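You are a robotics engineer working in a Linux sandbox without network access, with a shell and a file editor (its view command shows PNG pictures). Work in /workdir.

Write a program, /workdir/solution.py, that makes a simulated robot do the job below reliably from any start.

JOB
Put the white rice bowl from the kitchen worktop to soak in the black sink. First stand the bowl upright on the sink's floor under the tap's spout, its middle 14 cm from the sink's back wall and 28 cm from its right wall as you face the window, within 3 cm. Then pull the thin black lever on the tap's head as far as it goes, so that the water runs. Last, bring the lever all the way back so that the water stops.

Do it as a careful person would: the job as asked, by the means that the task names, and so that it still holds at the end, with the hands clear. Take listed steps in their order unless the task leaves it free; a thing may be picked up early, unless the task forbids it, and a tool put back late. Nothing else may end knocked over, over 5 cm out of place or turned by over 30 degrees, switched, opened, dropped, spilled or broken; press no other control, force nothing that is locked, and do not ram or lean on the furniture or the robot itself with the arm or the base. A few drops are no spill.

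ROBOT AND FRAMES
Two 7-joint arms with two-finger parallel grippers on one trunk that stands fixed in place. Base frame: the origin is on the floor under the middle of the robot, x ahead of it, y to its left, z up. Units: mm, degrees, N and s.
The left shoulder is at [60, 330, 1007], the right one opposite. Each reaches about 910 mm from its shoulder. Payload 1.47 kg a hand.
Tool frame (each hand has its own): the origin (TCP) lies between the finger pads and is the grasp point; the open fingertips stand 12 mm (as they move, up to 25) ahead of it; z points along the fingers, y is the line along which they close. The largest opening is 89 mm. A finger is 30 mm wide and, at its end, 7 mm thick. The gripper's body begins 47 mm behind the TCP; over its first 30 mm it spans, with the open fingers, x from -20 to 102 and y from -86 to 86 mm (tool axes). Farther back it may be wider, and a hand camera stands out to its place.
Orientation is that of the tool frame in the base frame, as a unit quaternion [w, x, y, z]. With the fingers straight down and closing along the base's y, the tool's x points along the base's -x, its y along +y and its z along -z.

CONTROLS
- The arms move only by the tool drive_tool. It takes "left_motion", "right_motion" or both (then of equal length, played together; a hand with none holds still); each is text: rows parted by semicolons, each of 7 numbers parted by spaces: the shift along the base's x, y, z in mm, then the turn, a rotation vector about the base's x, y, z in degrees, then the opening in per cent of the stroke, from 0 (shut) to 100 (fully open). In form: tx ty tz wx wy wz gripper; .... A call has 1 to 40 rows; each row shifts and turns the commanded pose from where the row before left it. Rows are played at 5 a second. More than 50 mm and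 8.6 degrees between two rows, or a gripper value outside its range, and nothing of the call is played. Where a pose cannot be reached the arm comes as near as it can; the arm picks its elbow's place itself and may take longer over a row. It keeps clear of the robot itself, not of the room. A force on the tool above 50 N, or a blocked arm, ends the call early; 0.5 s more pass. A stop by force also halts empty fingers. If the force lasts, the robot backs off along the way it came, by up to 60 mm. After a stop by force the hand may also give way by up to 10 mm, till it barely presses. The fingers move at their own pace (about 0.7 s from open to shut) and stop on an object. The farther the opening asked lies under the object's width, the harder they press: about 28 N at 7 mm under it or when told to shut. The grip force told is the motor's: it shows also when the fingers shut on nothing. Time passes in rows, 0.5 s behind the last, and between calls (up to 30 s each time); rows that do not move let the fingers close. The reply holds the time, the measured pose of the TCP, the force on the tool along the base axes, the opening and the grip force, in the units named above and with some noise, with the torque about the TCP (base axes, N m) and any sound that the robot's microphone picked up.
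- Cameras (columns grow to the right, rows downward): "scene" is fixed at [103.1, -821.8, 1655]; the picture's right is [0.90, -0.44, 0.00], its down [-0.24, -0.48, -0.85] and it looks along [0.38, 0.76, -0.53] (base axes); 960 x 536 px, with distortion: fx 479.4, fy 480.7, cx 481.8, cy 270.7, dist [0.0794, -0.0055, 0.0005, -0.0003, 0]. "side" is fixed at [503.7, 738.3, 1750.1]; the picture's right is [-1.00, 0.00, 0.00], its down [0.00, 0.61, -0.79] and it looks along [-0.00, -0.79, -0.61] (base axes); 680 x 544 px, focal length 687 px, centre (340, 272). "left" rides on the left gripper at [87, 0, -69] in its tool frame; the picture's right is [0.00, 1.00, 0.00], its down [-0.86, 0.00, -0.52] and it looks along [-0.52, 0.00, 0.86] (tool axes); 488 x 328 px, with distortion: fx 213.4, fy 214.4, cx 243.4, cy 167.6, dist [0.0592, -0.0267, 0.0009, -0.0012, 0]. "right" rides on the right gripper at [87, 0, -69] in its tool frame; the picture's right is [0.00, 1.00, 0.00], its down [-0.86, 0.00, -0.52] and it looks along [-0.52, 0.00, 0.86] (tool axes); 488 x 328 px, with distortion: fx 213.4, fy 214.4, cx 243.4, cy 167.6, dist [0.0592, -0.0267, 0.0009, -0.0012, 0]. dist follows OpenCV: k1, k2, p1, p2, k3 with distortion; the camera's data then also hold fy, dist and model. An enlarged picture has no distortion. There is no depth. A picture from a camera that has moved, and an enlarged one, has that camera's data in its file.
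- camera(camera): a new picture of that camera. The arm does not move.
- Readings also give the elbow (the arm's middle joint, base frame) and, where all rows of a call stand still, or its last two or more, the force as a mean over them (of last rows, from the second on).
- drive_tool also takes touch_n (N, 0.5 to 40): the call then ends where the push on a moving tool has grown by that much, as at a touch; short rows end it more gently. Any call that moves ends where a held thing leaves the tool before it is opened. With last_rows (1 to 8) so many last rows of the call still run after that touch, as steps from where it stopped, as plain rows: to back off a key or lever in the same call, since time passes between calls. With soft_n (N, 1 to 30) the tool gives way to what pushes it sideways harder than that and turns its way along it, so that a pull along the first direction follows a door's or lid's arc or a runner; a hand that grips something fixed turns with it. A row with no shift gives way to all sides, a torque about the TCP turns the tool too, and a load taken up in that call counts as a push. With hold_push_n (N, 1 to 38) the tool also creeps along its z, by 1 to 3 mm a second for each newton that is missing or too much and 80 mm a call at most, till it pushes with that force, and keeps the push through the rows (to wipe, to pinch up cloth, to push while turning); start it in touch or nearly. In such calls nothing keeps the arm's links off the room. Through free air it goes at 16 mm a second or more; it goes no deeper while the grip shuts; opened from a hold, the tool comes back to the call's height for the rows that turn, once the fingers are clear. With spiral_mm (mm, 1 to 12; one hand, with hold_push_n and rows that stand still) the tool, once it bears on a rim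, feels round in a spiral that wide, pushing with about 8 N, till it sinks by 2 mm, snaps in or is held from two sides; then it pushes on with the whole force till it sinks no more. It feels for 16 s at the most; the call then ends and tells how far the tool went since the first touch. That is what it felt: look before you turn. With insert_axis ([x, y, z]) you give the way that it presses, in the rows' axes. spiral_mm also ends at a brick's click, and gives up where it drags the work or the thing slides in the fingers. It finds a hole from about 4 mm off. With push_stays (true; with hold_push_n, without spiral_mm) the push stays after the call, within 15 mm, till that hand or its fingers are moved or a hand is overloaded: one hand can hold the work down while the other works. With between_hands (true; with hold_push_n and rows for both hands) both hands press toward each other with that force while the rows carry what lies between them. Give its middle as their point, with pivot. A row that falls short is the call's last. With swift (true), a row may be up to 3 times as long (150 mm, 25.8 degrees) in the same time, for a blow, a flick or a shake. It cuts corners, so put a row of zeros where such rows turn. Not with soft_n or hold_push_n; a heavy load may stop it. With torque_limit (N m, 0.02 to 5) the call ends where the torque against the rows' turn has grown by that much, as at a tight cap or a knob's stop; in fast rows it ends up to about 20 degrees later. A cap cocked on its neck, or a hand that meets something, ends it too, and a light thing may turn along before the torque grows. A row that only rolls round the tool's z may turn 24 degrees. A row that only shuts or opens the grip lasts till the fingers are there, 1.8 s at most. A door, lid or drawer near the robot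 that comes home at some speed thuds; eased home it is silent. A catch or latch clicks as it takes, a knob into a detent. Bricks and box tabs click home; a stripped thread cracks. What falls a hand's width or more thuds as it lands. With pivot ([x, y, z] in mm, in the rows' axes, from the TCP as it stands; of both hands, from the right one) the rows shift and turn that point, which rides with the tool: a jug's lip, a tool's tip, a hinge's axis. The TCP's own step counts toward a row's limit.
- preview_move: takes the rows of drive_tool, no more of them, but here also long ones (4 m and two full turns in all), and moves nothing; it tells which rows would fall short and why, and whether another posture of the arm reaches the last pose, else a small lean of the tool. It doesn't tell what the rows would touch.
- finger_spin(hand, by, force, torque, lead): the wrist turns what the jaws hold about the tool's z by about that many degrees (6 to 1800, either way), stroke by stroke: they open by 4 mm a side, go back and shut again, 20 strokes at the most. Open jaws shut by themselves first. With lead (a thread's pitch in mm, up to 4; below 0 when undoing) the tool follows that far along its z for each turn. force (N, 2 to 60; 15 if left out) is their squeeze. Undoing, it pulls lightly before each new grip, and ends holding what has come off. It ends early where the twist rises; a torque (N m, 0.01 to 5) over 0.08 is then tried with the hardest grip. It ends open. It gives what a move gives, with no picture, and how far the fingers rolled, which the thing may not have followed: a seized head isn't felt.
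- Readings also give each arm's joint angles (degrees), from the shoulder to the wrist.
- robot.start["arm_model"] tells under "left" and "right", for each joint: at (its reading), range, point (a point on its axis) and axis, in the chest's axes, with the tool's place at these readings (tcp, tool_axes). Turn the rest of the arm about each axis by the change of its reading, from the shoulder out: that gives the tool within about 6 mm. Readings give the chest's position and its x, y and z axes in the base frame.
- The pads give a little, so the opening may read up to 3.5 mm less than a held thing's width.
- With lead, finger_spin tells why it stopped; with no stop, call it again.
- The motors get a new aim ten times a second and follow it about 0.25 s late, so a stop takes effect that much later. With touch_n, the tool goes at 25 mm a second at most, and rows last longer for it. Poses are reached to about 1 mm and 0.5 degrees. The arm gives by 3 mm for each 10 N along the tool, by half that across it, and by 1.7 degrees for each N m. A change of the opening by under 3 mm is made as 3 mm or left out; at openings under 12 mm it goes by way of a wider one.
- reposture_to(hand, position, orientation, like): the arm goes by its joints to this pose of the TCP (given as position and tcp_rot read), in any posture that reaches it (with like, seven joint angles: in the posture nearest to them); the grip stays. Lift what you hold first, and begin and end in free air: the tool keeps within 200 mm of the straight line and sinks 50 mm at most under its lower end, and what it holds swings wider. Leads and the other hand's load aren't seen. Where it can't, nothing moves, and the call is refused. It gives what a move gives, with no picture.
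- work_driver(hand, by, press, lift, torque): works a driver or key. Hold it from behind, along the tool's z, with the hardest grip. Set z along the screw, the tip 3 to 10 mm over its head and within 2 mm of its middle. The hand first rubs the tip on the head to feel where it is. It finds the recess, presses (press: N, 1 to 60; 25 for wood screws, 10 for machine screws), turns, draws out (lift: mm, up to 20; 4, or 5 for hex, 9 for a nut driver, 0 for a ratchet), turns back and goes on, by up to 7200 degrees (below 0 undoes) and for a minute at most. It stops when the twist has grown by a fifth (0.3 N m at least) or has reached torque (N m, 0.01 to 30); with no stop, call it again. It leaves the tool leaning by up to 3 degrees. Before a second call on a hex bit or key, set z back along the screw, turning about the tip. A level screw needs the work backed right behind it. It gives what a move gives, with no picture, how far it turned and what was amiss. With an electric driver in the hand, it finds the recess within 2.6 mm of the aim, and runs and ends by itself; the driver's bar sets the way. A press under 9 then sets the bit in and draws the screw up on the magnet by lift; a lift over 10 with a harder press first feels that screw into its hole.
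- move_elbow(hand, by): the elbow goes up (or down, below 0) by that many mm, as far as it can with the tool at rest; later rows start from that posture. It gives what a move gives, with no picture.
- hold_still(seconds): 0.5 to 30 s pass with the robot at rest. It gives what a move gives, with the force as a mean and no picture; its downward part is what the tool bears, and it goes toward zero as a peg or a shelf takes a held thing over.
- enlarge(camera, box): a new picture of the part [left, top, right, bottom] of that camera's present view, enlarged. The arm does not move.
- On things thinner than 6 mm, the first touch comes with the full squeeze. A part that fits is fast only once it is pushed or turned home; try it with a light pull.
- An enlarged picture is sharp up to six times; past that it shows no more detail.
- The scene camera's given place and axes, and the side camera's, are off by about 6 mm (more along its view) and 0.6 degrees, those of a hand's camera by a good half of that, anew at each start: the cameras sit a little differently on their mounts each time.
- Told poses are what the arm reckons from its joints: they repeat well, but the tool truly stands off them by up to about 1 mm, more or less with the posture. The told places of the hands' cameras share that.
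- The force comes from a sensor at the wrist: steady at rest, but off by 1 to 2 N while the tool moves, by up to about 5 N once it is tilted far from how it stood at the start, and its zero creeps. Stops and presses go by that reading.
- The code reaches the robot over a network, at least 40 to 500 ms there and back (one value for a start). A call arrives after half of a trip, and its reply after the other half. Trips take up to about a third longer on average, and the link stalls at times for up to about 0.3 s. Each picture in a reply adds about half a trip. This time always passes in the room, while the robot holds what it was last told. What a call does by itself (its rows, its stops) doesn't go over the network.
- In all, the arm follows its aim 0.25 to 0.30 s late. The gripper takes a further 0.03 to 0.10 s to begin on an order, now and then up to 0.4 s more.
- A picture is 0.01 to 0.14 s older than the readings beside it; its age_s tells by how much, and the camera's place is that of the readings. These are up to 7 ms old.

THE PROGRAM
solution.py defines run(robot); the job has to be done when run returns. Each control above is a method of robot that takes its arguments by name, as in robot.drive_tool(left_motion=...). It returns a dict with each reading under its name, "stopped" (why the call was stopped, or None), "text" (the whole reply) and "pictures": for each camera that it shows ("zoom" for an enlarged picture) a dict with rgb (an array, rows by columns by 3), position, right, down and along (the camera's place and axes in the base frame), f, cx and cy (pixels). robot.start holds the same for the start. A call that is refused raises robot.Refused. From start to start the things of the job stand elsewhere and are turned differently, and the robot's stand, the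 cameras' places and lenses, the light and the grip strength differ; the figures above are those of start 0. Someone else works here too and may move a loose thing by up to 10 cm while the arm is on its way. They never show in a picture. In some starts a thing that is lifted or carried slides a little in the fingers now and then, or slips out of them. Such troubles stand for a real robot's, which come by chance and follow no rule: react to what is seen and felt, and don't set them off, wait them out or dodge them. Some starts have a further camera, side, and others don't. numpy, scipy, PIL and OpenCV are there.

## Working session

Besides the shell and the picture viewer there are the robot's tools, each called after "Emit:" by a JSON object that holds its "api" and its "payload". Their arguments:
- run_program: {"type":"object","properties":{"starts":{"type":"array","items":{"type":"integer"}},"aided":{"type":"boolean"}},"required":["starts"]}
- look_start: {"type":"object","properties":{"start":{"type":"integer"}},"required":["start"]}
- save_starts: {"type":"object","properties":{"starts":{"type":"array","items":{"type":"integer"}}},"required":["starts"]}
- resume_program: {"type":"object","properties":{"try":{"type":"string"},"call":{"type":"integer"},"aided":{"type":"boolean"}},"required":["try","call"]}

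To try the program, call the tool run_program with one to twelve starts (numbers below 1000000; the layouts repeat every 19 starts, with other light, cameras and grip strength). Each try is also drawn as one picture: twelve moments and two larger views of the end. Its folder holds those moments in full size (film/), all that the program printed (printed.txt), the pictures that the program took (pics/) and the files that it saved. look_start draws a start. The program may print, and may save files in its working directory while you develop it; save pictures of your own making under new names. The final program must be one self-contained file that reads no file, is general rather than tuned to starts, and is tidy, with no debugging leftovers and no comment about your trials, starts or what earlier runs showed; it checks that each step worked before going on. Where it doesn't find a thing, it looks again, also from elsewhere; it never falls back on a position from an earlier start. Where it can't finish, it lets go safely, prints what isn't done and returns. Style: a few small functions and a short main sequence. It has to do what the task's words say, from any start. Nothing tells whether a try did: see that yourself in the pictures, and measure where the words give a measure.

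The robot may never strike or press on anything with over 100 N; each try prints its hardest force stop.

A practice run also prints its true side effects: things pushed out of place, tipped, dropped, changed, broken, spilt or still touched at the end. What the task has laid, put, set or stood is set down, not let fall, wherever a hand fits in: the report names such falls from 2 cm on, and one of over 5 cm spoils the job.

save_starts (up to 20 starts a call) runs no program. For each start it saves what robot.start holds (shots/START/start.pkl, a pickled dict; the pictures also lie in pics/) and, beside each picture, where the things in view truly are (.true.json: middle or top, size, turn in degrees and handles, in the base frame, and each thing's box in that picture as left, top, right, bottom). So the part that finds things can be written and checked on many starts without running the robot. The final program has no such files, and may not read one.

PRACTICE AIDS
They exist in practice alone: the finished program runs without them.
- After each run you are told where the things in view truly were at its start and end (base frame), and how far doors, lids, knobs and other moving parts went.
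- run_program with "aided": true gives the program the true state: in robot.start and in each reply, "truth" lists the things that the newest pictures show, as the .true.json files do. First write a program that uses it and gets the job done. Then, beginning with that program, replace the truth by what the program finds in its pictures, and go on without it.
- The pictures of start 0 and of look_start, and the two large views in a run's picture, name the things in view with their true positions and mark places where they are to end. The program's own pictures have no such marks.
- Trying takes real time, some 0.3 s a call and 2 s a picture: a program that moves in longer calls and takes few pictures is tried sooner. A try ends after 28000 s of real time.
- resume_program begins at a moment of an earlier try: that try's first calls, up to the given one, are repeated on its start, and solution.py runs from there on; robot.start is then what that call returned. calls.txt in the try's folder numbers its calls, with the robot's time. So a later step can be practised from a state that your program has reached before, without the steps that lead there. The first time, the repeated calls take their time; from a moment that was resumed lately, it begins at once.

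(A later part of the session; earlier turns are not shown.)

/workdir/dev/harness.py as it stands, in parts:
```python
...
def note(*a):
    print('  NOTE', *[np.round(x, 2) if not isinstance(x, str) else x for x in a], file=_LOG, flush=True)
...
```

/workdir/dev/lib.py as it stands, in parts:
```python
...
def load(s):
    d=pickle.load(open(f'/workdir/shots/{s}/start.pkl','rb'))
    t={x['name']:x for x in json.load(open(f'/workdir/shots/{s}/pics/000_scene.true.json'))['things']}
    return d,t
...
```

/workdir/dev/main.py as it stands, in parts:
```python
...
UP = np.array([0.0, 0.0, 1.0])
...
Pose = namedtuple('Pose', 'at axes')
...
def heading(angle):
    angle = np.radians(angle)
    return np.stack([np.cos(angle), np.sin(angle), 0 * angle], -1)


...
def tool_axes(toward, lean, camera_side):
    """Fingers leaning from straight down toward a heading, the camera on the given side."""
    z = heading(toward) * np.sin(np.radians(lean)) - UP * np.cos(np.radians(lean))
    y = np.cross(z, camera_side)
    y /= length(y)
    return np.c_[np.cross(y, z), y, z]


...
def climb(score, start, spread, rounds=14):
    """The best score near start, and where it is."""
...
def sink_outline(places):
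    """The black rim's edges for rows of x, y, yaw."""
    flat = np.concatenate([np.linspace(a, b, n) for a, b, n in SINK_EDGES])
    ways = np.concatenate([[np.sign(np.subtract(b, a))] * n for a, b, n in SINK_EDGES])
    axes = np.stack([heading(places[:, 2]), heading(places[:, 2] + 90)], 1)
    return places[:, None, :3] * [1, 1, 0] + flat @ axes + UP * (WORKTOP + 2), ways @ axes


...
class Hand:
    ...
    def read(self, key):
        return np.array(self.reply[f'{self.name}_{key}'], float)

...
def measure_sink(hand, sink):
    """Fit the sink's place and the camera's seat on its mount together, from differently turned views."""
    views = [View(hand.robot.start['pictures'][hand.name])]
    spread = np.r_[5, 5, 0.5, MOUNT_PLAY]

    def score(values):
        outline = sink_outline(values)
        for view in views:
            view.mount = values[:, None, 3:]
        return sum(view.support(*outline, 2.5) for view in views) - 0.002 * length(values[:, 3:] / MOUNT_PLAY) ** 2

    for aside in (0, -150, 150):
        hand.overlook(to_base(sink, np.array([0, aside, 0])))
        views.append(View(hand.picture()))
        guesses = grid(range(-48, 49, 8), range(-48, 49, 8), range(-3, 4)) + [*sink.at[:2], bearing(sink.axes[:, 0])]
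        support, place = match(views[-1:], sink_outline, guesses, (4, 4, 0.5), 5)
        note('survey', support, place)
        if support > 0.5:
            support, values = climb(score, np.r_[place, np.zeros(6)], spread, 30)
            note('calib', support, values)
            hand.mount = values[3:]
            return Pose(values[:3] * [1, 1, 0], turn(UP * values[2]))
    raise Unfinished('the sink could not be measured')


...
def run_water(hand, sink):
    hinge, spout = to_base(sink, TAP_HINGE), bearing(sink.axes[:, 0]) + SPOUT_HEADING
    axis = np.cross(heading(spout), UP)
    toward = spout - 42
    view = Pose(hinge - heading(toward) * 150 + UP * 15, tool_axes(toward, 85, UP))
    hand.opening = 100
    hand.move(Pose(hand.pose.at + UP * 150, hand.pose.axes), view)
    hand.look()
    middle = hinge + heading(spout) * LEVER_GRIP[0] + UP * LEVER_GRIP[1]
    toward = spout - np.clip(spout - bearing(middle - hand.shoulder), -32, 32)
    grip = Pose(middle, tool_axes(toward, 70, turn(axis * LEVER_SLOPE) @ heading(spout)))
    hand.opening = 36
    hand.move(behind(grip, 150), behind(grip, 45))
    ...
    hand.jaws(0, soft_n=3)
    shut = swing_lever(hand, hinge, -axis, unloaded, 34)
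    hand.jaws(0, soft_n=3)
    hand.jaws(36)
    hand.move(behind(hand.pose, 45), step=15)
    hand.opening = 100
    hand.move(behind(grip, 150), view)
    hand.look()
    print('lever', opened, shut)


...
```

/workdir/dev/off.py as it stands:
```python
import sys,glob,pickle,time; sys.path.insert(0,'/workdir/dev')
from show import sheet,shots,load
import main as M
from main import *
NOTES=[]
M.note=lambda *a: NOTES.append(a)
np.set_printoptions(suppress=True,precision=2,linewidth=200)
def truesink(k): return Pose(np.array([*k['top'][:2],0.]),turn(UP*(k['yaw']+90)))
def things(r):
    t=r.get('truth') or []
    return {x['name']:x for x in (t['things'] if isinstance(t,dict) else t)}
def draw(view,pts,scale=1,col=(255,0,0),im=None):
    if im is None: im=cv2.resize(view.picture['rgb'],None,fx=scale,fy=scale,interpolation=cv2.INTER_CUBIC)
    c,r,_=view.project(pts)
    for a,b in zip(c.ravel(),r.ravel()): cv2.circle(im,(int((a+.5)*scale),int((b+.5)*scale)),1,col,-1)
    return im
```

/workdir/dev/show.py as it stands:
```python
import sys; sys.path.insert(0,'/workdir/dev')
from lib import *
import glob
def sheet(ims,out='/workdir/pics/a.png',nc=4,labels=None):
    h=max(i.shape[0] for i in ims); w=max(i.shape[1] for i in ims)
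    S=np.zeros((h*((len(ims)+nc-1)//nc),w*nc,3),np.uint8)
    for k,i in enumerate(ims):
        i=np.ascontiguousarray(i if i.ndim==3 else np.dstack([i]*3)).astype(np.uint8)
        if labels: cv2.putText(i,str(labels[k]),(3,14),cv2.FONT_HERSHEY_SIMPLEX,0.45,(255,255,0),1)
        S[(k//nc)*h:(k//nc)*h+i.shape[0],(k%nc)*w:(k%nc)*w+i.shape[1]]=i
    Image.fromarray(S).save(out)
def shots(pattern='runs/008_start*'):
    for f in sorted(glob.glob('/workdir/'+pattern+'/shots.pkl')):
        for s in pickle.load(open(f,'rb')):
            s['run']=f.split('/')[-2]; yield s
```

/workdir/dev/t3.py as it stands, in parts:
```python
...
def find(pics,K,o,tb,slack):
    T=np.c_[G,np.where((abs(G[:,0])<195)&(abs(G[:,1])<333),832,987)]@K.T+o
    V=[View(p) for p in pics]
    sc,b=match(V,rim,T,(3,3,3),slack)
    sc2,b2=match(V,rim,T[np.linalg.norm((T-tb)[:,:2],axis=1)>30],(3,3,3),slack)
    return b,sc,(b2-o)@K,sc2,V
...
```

View /workdir/pics/a.png

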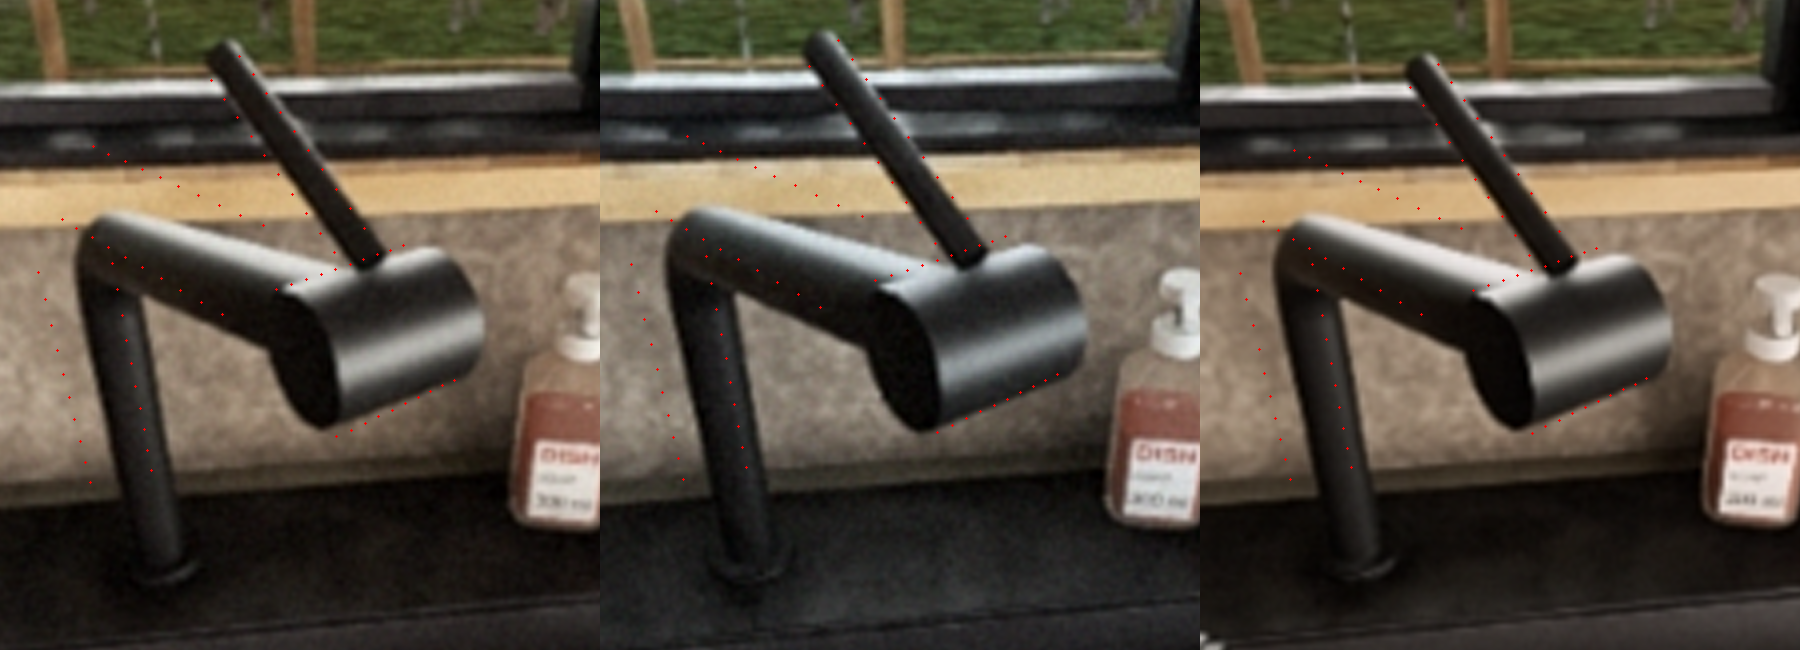

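```bash
cd /workdir && python3 - <<'EOF'
s=open('dev/main.py').read()
s=s.replace("view = Pose(hinge - heading(toward) * 150 + UP * 15, tool_axes(toward, 85, UP))","view = Pose(hinge - heading(toward) * 170 + UP * 55, tool_axes(toward, 75, UP))")
s=s.replace("""        if support > 0.5:
            support, values = climb(score, np.r_[place, np.zeros(6)], spread, 30)
            note('calib', support, values)
            hand.mount = values[3:]
""","""        support, values = climb(score, np.r_[place, np.zeros(6)], spread, 30)
        hand.mount = views[-1].mount = values[3:]
        note('calib', support, values, views[-1].support(*sink_outline(values[None]), 2.5))
        if views[-1].support(*sink_outline(values[None]), 2.5) > 0.45:
""")
s=s.replace("    print('lever', opened, shut)\n","    note('swung', opened, shut)\n")
open('dev/main.py','w').write(s)
EOF
cat dev/main.py dev/harness.py > solution.py
cat > dev/rep.py <<'EOF'
import sys,glob,re,pickle,numpy as np
for d in sorted(glob.glob(f'/workdir/runs/{sys.argv[1]}_start*'),key=lambda d:int(d.split('start')[-1])):
    L=open(d+'/log.txt').read().splitlines()
    print(d.split('/')[-1], ' '.join(re.sub(r'\s+',' ',l[7:].split('[')[0] if 'calib' not in l else 'calib '+l.split('[')[-1]) for l in L if 'NOTE' in l and 'NOTE lever' not in l))
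    for l in L:
        if ('stopped' in l and 'as much as was asked' not in l) or 'reach' in l or 'REFUSED' in l or 'Error' in l or l.rstrip().endswith(')]'): print('     ',l[:110],'...',l[l.find(' el ')+20:][:330])
EOF
```

```text
(no output)
```

Emit:
{"api": "run_program", "payload": {"starts": [20,21,22,24,25,26,27,29,32,34,35,37], "aided": true}}

```text
start 20: the program ran to its end; ended at 102 s after 48 calls; force stops 0; side effects: none; picture: runs/010_start20/film.png
truly, at the start (base frame, mm): rice bowl middle [397.0, -494.0, 959.0], turned 90.0 degrees; kitchen sink top [645.0, 15.0, 775.0], turned -90.0 degrees; kitchen tap lever middle [735.0, -13.0, 1211.0], turned to -0.0 degrees (shut 0.0, open 40.0); dish rack middle [655.0, 495.0, 1004.0], turned -90.0 degrees
truly, at the end (base frame, mm): rice bowl middle [702.0, -44.0, 804.0], turned 95.0 degrees; kitchen sink top [645.0, 15.0, 775.0], turned -90.0 degrees; kitchen tap lever middle [735.0, -13.0, 1211.0], turned to -0.0 degrees (shut 0.0, open 40.0)
truly, parts that move: kitchen tap lever turns from 0 (shut) to 40 (open) degrees: -0 at the start, -0 to 40 on the way, -0 at the end; induction hob minus button slides from 0 (shut) to 3 (open) mm: -0 at the start, -0 to -0 on the way, -0 at the end; dish soap pump slides from 0 (shut) to 13 (open) mm: -0 at the start, -0 to -0 on the way, -0 at the end; hand soap pump slides from 0 (shut) to 13 (open) mm: -0 at the start, -0 to -0 on the way, -0 at the end; kitchen window handle turns from 0 (shut) to 85 (open) degrees: 0 at the start, 0 to 0 on the way, 0 at the end

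start 21: the program ran to its end; ended at 100 s after 46 calls; force stops 0; side effects: none; picture: runs/010_start21/film.png
truly, at the start (base frame, mm): rice bowl middle [471.0, -215.0, 959.0], turned 91.0 degrees; kitchen sink top [645.0, 215.0, 775.0], turned -90.0 degrees; kitchen tap lever middle [735.0, 188.0, 1211.0], turned to -0.0 degrees (shut 0.0, open 40.0); induction hob minus button middle [450.0, -455.0, 936.0], slid to -0.0 (shut 0.0, open 3.0); induction hob plus button middle [450.0, -575.0, 936.0], slid to -0.0 (shut 0.0, open 3.0); induction hob power button middle [450.0, -640.0, 936.0], slid to -0.0 (shut 0.0, open 3.0)
truly, at the end (base frame, mm): rice bowl middle [702.0, 157.0, 804.0], turned 105.0 degrees; kitchen sink top [645.0, 215.0, 775.0], turned -90.0 degrees; kitchen tap lever middle [735.0, 188.0, 1211.0], turned to -0.0 degrees (shut 0.0, open 40.0)
truly, parts that move: kitchen tap lever turns from 0 (shut) to 40 (open) degrees: -0 at the start, -0 to 40 on the way, -0 at the end; induction hob minus button slides from 0 (shut) to 3 (open) mm: -0 at the start, -0 to -0 on the way, -0 at the end; induction hob plus button slides from 0 (shut) to 3 (open) mm: -0 at the start, -0 to -0 on the way, -0 at the end; induction hob power button slides from 0 (shut) to 3 (open) mm: -0 at the start, -0 to -0 on the way, -0 at the end; dish soap pump slides from 0 (shut) to 13 (open) mm: -0 at the start, -0 to -0 on the way, -0 at the end; hand soap pump slides from 0 (shut) to 13 (open) mm: -0 at the start, -0 to -0 on the way, -0 at the end; kitchen window handle turns from 0 (shut) to 85 (open) degrees: 0 at the start, 0 to 0 on the way, 0 at the end

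start 22: the program ran to its end; ended at 103 s after 48 calls; force stops 0; side effects: none; picture: runs/010_start22/film.png
truly, at the start (base frame, mm): rice bowl middle [421.0, -246.0, 959.0], turned -180.0 degrees; kitchen sink top [645.0, 215.0, 775.0], turned -90.0 degrees; kitchen tap lever middle [735.0, 188.0, 1211.0], turned to -0.0 degrees (shut 0.0, open 40.0); induction hob minus button middle [450.0, -455.0, 936.0], slid to -0.0 (shut 0.0, open 3.0); induction hob plus button middle [450.0, -575.0, 936.0], slid to -0.0 (shut 0.0, open 3.0); induction hob power button middle [450.0, -640.0, 936.0], slid to -0.0 (shut 0.0, open 3.0)
truly, at the end (base frame, mm): rice bowl middle [704.0, 159.0, 804.0], turned -154.0 degrees; kitchen sink top [645.0, 215.0, 775.0], turned -90.0 degrees; kitchen tap lever middle [735.0, 188.0, 1211.0], turned to -0.0 degrees (shut 0.0, open 40.0)
truly, parts that move: kitchen tap lever turns from 0 (shut) to 40 (open) degrees: -0 at the start, -0 to 40 on the way, -0 at the end; induction hob minus button slides from 0 (shut) to 3 (open) mm: -0 at the start, -0 to -0 on the way, -0 at the end; induction hob plus button slides from 0 (shut) to 3 (open) mm: -0 at the start, -0 to -0 on the way, -0 at the end; induction hob power button slides from 0 (shut) to 3 (open) mm: -0 at the start, -0 to -0 on the way, -0 at the end; dish soap pump slides from 0 (shut) to 13 (open) mm: -0 at the start, -0 to -0 on the way, -0 at the end; hand soap pump slides from 0 (shut) to 13 (open) mm: -0 at the start, -0 to -0 on the way, -0 at the end; kitchen window handle turns from 0 (shut) to 85 (open) degrees: 0 at the start, 0 to 0 on the way, 0 at the end

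start 24: the program ran to its end; ended at 114 s after 57 calls; force stops 0; side effects: none; picture: runs/010_start24/film.png
truly, at the start (base frame, mm): rice bowl middle [456.0, -255.0, 959.0], turned 180.0 degrees; kitchen sink top [645.0, 215.0, 775.0], turned -90.0 degrees; kitchen tap lever middle [735.0, 187.0, 1211.0], turned to -0.0 degrees (shut 0.0, open 40.0)
truly, at the end (base frame, mm): rice bowl middle [702.0, 155.0, 804.0], turned -177.0 degrees; kitchen sink top [645.0, 215.0, 775.0], turned -90.0 degrees; kitchen tap lever middle [735.0, 187.0, 1211.0], turned to -0.0 degrees (shut 0.0, open 40.0)
truly, parts that move: kitchen tap lever turns from 0 (shut) to 40 (open) degrees: -0 at the start, -0 to 40 on the way, -0 at the end; induction hob minus button slides from 0 (shut) to 3 (open) mm: -0 at the start, -0 to -0 on the way, -0 at the end; induction hob plus button slides from 0 (shut) to 3 (open) mm: -0 at the start, -0 to -0 on the way, -0 at the end; dish soap pump slides from 0 (shut) to 13 (open) mm: -0 at the start, -0 to -0 on the way, -0 at the end; hand soap pump slides from 0 (shut) to 13 (open) mm: -0 at the start, -0 to -0 on the way, -0 at the end; kitchen window handle turns from 0 (shut) to 85 (open) degrees: 0 at the start, 0 to 0 on the way, 0 at the end

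start 25: the program ran to its end; ended at 102 s after 47 calls; force stops 0; side effects: none; picture: runs/010_start25/film.png
truly, at the start (base frame, mm): rice bowl middle [398.0, -255.0, 959.0], turned 91.0 degrees; kitchen sink top [645.0, 215.0, 775.0], turned -90.0 degrees; kitchen tap lever middle [735.0, 188.0, 1211.0], turned to -0.0 degrees (shut 0.0, open 40.0); induction hob minus button middle [450.0, -455.0, 936.0], slid to -0.0 (shut 0.0, open 3.0); induction hob plus button middle [450.0, -575.0, 936.0], slid to -0.0 (shut 0.0, open 3.0); induction hob power button middle [450.0, -640.0, 936.0], slid to -0.0 (shut 0.0, open 3.0)
truly, at the end (base frame, mm): rice bowl middle [703.0, 158.0, 804.0], turned 105.0 degrees; kitchen sink top [645.0, 215.0, 775.0], turned -90.0 degrees; kitchen tap lever middle [735.0, 187.0, 1212.0], turned to 0.0 degrees (shut 0.0, open 40.0)
truly, parts that move: kitchen tap lever turns from 0 (shut) to 40 (open) degrees: -0 at the start, -0 to 40 on the way, 0 at the end; induction hob minus button slides from 0 (shut) to 3 (open) mm: -0 at the start, -0 to -0 on the way, -0 at the end; induction hob plus button slides from 0 (shut) to 3 (open) mm: -0 at the start, -0 to -0 on the way, -0 at the end; induction hob power button slides from 0 (shut) to 3 (open) mm: -0 at the start, -0 to -0 on the way, -0 at the end; plastic waste bin right lid turns from 0 (shut) to 84 (open) degrees: -0 at the start, -0 to -0 on the way, -0 at the end; plastic waste bin left lid turns from 0 (shut) to 84 (open) degrees: -0 at the start, -0 to -0 on the way, -0 at the end; can bin left lid turns from 0 (shut) to 84 (open) degrees: -0 at the start, -0 to -0 on the way, -0 at the end; dish soap pump slides from 0 (shut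) to 13 (open) mm: -0 at the start, -0 to -0 on the way, -0 at the end

start 26: the program ran to its end; ended at 115 s after 55 calls; force stops 0; side effects: none; picture: runs/010_start26/film.png
truly, at the start (base frame, mm): rice bowl middle [438.0, -508.0, 959.0], turned 90.0 degrees; kitchen sink top [645.0, 15.0, 775.0], turned -90.0 degrees; kitchen tap lever middle [735.0, -13.0, 1211.0], turned to -0.0 degrees (shut 0.0, open 40.0)
truly, at the end (base frame, mm): rice bowl middle [704.0, -46.0, 804.0], turned 94.0 degrees; kitchen sink top [645.0, 15.0, 775.0], turned -90.0 degrees; kitchen tap lever middle [735.0, -13.0, 1211.0], turned to -0.0 degrees (shut 0.0, open 40.0)
truly, parts that move: kitchen tap lever turns from 0 (shut) to 40 (open) degrees: -0 at the start, -0 to 40 on the way, -0 at the end; induction hob minus button slides from 0 (shut) to 3 (open) mm: -0 at the start, -0 to -0 on the way, -0 at the end; induction hob plus button slides from 0 (shut) to 3 (open) mm: -0 at the start, -0 to -0 on the way, -0 at the end; induction hob power button slides from 0 (shut) to 3 (open) mm: -0 at the start, -0 to -0 on the way, -0 at the end; plastic waste bin right lid turns from 0 (shut) to 84 (open) degrees: -0 at the start, -0 to -0 on the way, -0 at the end; can bin left lid turns from 0 (shut) to 84 (open) degrees: -0 at the start, -0 to -0 on the way, -0 at the end; dish soap pump slides from 0 (shut) to 13 (open) mm: -0 at the start, -0 to -0 on the way, -0 at the end; can bin right lid turns from 0 (shut) to 84 (open) degrees: -0 at the start, -0 to -0 on the way, -0 at the end

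start 27: the program ran to its end; ended at 104 s after 47 calls; force stops 0; side effects: none; picture: runs/010_start27/film.png
truly, at the start (base frame, mm): rice bowl middle [480.0, -450.0, 959.0], turned -1.0 degrees; kitchen sink top [645.0, 65.0, 775.0], turned -90.0 degrees; kitchen tap lever middle [735.0, 37.0, 1211.0], turned to -0.0 degrees (shut 0.0, open 40.0)
truly, at the end (base frame, mm): rice bowl middle [702.0, 6.0, 804.0], turned 5.0 degrees; kitchen sink top [645.0, 65.0, 775.0], turned -90.0 degrees; kitchen tap lever middle [735.0, 37.0, 1212.0], turned to 0.0 degrees (shut 0.0, open 40.0)
truly, parts that move: kitchen tap lever turns from 0 (shut) to 40 (open) degrees: -0 at the start, -0 to 40 on the way, 0 at the end; induction hob minus button slides from 0 (shut) to 3 (open) mm: -0 at the start, -0 to -0 on the way, -0 at the end; induction hob plus button slides from 0 (shut) to 3 (open) mm: -0 at the start, -0 to -0 on the way, -0 at the end; induction hob power button slides from 0 (shut) to 3 (open) mm: -0 at the start, -0 to -0 on the way, -0 at the end; dish soap pump slides from 0 (shut) to 13 (open) mm: -0 at the start, -0 to -0 on the way, -0 at the end; hand soap pump slides from 0 (shut) to 13 (open) mm: -0 at the start, -0 to -0 on the way, -0 at the end; kitchen window handle turns from 0 (shut) to 85 (open) degrees: 0 at the start, 0 to 0 on the way, 0 at the end

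start 29: the program ran to its end; ended at 108 s after 46 calls; force stops 0; side effects: none; picture: runs/010_start29/film.png
truly, at the start (base frame, mm): rice bowl middle [675.0, 140.0, 959.0], turned 135.0 degrees; kitchen sink top [516.0, 608.0, 775.0], turned -45.0 degrees; kitchen tap lever middle [599.0, 652.0, 1211.0], turned to -0.0 degrees (shut 0.0, open 40.0)
truly, at the end (base frame, mm): rice bowl middle [598.0, 606.0, 804.0], turned 140.0 degrees; kitchen sink top [516.0, 608.0, 775.0], turned -45.0 degrees; kitchen tap lever middle [599.0, 652.0, 1211.0], turned to -0.0 degrees (shut 0.0, open 40.0)
truly, parts that move: kitchen tap lever turns from 0 (shut) to 40 (open) degrees: -0 at the start, -0 to 40 on the way, -0 at the end; induction hob minus button slides from 0 (shut) to 3 (open) mm: -0 at the start, -0 to -0 on the way, -0 at the end; induction hob plus button slides from 0 (shut) to 3 (open) mm: -0 at the start, -0 to -0 on the way, -0 at the end; induction hob power button slides from 0 (shut) to 3 (open) mm: -0 at the start, -0 to -0 on the way, -0 at the end; plastic waste bin right lid turns from 0 (shut) to 84 (open) degrees: -0 at the start, -0 to -0 on the way, -0 at the end; plastic waste bin left lid turns from 0 (shut) to 84 (open) degrees: -0 at the start, -0 to -0 on the way, -0 at the end; can bin left lid turns from 0 (shut) to 84 (open) degrees: -0 at the start, -0 to -0 on the way, -0 at the end; dish soap pump slides from 0 (shut) to 13 (open) mm: -0 at the start, -0 to -0 on the way, -0 at the end

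start 32: the program ran to its end; ended at 104 s after 47 calls; force stops 0; side effects: none; picture: runs/010_start32/film.png
truly, at the start (base frame, mm): rice bowl middle [502.0, -465.0, 959.0], turned 1.0 degrees; kitchen sink top [645.0, 15.0, 775.0], turned -90.0 degrees; kitchen tap lever middle [735.0, -13.0, 1211.0], turned to -0.0 degrees (shut 0.0, open 40.0)
truly, at the end (base frame, mm): rice bowl middle [704.0, -47.0, 804.0], turned 2.0 degrees; kitchen sink top [645.0, 15.0, 775.0], turned -90.0 degrees; kitchen tap lever middle [735.0, -13.0, 1211.0], turned to -0.0 degrees (shut 0.0, open 40.0)
truly, parts that move: kitchen tap lever turns from 0 (shut) to 40 (open) degrees: -0 at the start, -0 to 40 on the way, -0 at the end; induction hob minus button slides from 0 (shut) to 3 (open) mm: -0 at the start, -0 to -0 on the way, -0 at the end; induction hob plus button slides from 0 (shut) to 3 (open) mm: -0 at the start, -0 to -0 on the way, -0 at the end; induction hob power button slides from 0 (shut) to 3 (open) mm: -0 at the start, -0 to -0 on the way, -0 at the end; dish soap pump slides from 0 (shut) to 13 (open) mm: -0 at the start, -0 to -0 on the way, -0 at the end; hand soap pump slides from 0 (shut) to 13 (open) mm: -0 at the start, -0 to -0 on the way, -0 at the end; kitchen window handle turns from 0 (shut) to 85 (open) degrees: 0 at the start, 0 to 0 on the way, 0 at the end

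start 34: the program ran to its end; ended at 109 s after 47 calls; force stops 0; side effects: none; picture: runs/010_start34/film.png
truly, at the start (base frame, mm): rice bowl middle [420.0, -30.0, 959.0], turned -90.0 degrees; kitchen sink top [645.0, 415.0, 775.0], turned -90.0 degrees; kitchen tap lever middle [735.0, 388.0, 1211.0], turned to -0.0 degrees (shut 0.0, open 40.0); induction hob plus button middle [450.0, -375.0, 936.0], slid to -0.0 (shut 0.0, open 3.0); induction hob minus button middle [450.0, -255.0, 936.0], slid to -0.0 (shut 0.0, open 3.0); induction hob power button middle [450.0, -440.0, 936.0], slid to -0.0 (shut 0.0, open 3.0)
truly, at the end (base frame, mm): rice bowl middle [701.0, 355.0, 804.0], turned -91.0 degrees; kitchen sink top [645.0, 415.0, 775.0], turned -90.0 degrees; kitchen tap lever middle [735.0, 388.0, 1211.0], turned to -0.0 degrees (shut 0.0, open 40.0)
truly, parts that move: kitchen tap lever turns from 0 (shut) to 40 (open) degrees: -0 at the start, -0 to 40 on the way, -0 at the end; induction hob plus button slides from 0 (shut) to 3 (open) mm: -0 at the start, -0 to -0 on the way, -0 at the end; induction hob minus button slides from 0 (shut) to 3 (open) mm: -0 at the start, -0 to -0 on the way, -0 at the end; induction hob power button slides from 0 (shut) to 3 (open) mm: -0 at the start, -0 to -0 on the way, -0 at the end; dish soap pump slides from 0 (shut) to 13 (open) mm: -0 at the start, -0 to -0 on the way, -0 at the end; hand soap pump slides from 0 (shut) to 13 (open) mm: -0 at the start, -0 to -0 on the way, -0 at the end; kitchen window handle turns from 0 (shut) to 85 (open) degrees: 0 at the start, 0 to 0 on the way, 0 at the end

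start 35: the program ran to its end; ended at 125 s after 55 calls; force stops 0; side effects: none; picture: runs/010_start35/film.png
truly, at the start (base frame, mm): rice bowl middle [420.0, -430.0, 959.0], turned -90.0 degrees; kitchen sink top [645.0, 15.0, 775.0], turned -90.0 degrees; kitchen tap lever middle [735.0, -12.0, 1211.0], turned to -0.0 degrees (shut 0.0, open 40.0)
truly, at the end (base frame, mm): rice bowl middle [703.0, -46.0, 804.0], turned -90.0 degrees; kitchen sink top [645.0, 15.0, 775.0], turned -90.0 degrees; kitchen tap lever middle [735.0, -13.0, 1212.0], turned to 0.0 degrees (shut 0.0, open 40.0)
truly, parts that move: kitchen tap lever turns from 0 (shut) to 40 (open) degrees: -0 at the start, -0 to 40 on the way, 0 at the end; induction hob minus button slides from 0 (shut) to 3 (open) mm: -0 at the start, -0 to -0 on the way, -0 at the end; induction hob plus button slides from 0 (shut) to 3 (open) mm: -0 at the start, -0 to -0 on the way, -0 at the end; induction hob power button slides from 0 (shut) to 3 (open) mm: -0 at the start, -0 to -0 on the way, -0 at the end; dish soap pump slides from 0 (shut) to 13 (open) mm: -0 at the start, -0 to -0 on the way, -0 at the end; hand soap pump slides from 0 (shut) to 13 (open) mm: -0 at the start, -0 to -0 on the way, -0 at the end; kitchen window handle turns from 0 (shut) to 85 (open) degrees: 0 at the start, 0 to 0 on the way, 0 at the end

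start 37: the program ran to its end; ended at 121 s after 48 calls; force stops 0; side effects: none; picture: runs/010_start37/film.png
truly, at the start (base frame, mm): rice bowl middle [420.0, -430.0, 959.0], turned -90.0 degrees; kitchen sink top [645.0, 15.0, 775.0], turned -90.0 degrees; kitchen tap lever middle [735.0, -13.0, 1211.0], turned to -0.0 degrees (shut 0.0, open 40.0)
truly, at the end (base frame, mm): rice bowl middle [709.0, -45.0, 804.0], turned -90.0 degrees; kitchen sink top [645.0, 15.0, 775.0], turned -90.0 degrees; kitchen tap lever middle [735.0, -13.0, 1212.0], turned to 0.1 degrees (shut 0.0, open 40.0)
truly, parts that move: kitchen tap lever turns from 0 (shut) to 40 (open) degrees: -0 at the start, -0 to 40 on the way, 0.1 at the end; induction hob minus button slides from 0 (shut) to 3 (open) mm: -0 at the start, -0 to -0 on the way, -0 at the end; induction hob plus button slides from 0 (shut) to 3 (open) mm: -0 at the start, -0 to -0 on the way, -0 at the end; induction hob power button slides from 0 (shut) to 3 (open) mm: -0 at the start, -0 to -0 on the way, -0 at the end; dish soap pump slides from 0 (shut) to 13 (open) mm: -0 at the start, -0 to -0 on the way, -0 at the end; hand soap pump slides from 0 (shut) to 13 (open) mm: -0 at the start, -0 to -0 on the way, -0 at the end; kitchen window handle turns from 0 (shut) to 85 (open) degrees: 0 at the start, 0 to 0 on the way, 0 at the end
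```

```bash
cd /workdir; python3 dev/rep.py 010; du -sh runs; df -h . | tail -1
cat > dev/t10.py <<'EOF'
from off import *
import re
def mount(d): return np.array(re.search(r'calib \S+ \[(.*?)\]',open(d+'/log.txt').read()).group(1).split(),float)
if __name__=='__main__':
  ims=[]
  for d in sorted(glob.glob('/workdir/runs/010_start*')):
    S=pickle.load(open(d+'/shots.pkl','rb')); k=things(S['start'])['kitchen sink']
    print(d[-7:],mount(d)[:3]-[*k['top'][:2],k['yaw']+90])
    ims.append(cv2.resize(S['shots'][-3]['pic']['rgb'][20:220,140:340],(480,480),interpolation=cv2.INTER_CUBIC))
  sheet(ims)
EOF
cd dev; python3 t10.py
```

```text
010_start20 sink 1.45  bowl 1.37  survey 0.78  calib 0.75] grip 24.68 -1 bowl 0.98  bowl 0.87  bowl 0.7  bowl 0.99  swung 41.04 43.31 bowl 0.84 
010_start21 sink 1.49  bowl 2.65  survey 0.73  calib 0.74] grip -33.41 -1 bowl 0.97  bowl 0.87  bowl 0.79  bowl 0.98  swung 40.1 41.47 bowl 0.8 
010_start22 sink 1.15  bowl 1.46  survey 0.76  calib 0.74] grip -38.22 -1 bowl 0.98  bowl 0.82  bowl 0.78  bowl 0.98  swung 41.7 43.16 bowl 0.73 
010_start24 sink 1.65  bowl 1.89  survey 0.78  calib 0.75] grip -45.69 -1 bowl 0.98  bowl 0.86  bowl 0.99  grip -16.44 -1 bowl 0.97  bowl 0.89  bowl 0.79  bowl 0.99  swung 43.1 42.53 bowl 0.81 
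010_start25 sink 1.35  bowl 1.54  survey 0.78  calib 0.74] grip -30.08 -1 bowl 0.98  bowl 0.84  bowl 0.77  bowl 0.98  swung 41.32 41.38 bowl 0.84 
010_start26 sink 1.44  bowl 1.58  survey 0.61  calib 0.74] grip 24.97 -1 bowl 0.98  bowl 0.71  bowl 0.82  grip 20.79 -1 bowl 0.95  bowl 0.87  bowl 0.72  bowl 0.98  swung 41.21 42.44 bowl 0.89 
010_start27 sink 1.5  bowl 1.56  survey 0.51  calib 0.7] grip 23.4 -1 bowl 0.98  bowl 0.88  bowl 0.7  bowl 0.99  swung 40.68 43.15 bowl 0.89 
010_start29 sink 1.24  bowl 2.17  survey 0.7  calib 0.66] grip 22.82 -1 bowl 0.99  bowl 0.88  bowl 0.78  bowl 0.99  swung 40.58 41.52 bowl 0.82 
010_start32 sink 1.68  bowl 2.1  survey 0.73  calib 0.72] grip 23.68 -1 bowl 0.97  bowl 0.87  bowl 0.76  bowl 0.99  swung 40.8 42.45 bowl 0.77 
010_start34 sink 1.49  bowl 2.56  survey 0.74  calib 0.79] grip 4.65 -1 bowl 0.98  bowl 0.89  bowl 0.8  bowl 0.99  swung 41.56 41.18 bowl 0.76 
010_start35 sink 1.48  bowl 2.19  survey 0.71  calib 0.75] grip 24.85 -1 bowl 0.98  bowl 0.8  bowl 0.99  grip 25.3 -1 bowl 0.99  bowl 0.89  bowl 0.69  bowl 0.99  swung 40.73 42.03 bowl 0.76 
010_start37 sink 1.48  bowl 1.69  survey 0.54  calib 0.73] grip 23.9 -1 bowl 0.95  bowl 0.75  bowl 0.68  bowl 0.99  swung 40.43 44.0 bowl 0.84 
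497M	runs
/dev/vda        252G  2.0G   80G   3% /
start20 [0.15 3.67 0.29]
start21 [ 0.56  0.17 -0.31]
start22 [-0.29  0.89  0.28]
start24 [0.72 0.59 0.23]
start25 [-0.8   1.38 -0.08]
start26 [ 1.24 -0.23 -0.13]
start27 [-2.11  2.16  0.34]
start29 [-1.05 -0.75  0.04]
start32 [ 3.03  0.31 -0.15]
start34 [-2.07 -1.27 -0.13]
start35 [ 1.06 -0.6  -0.16]
start37 [1.78 0.69 0.21]
```

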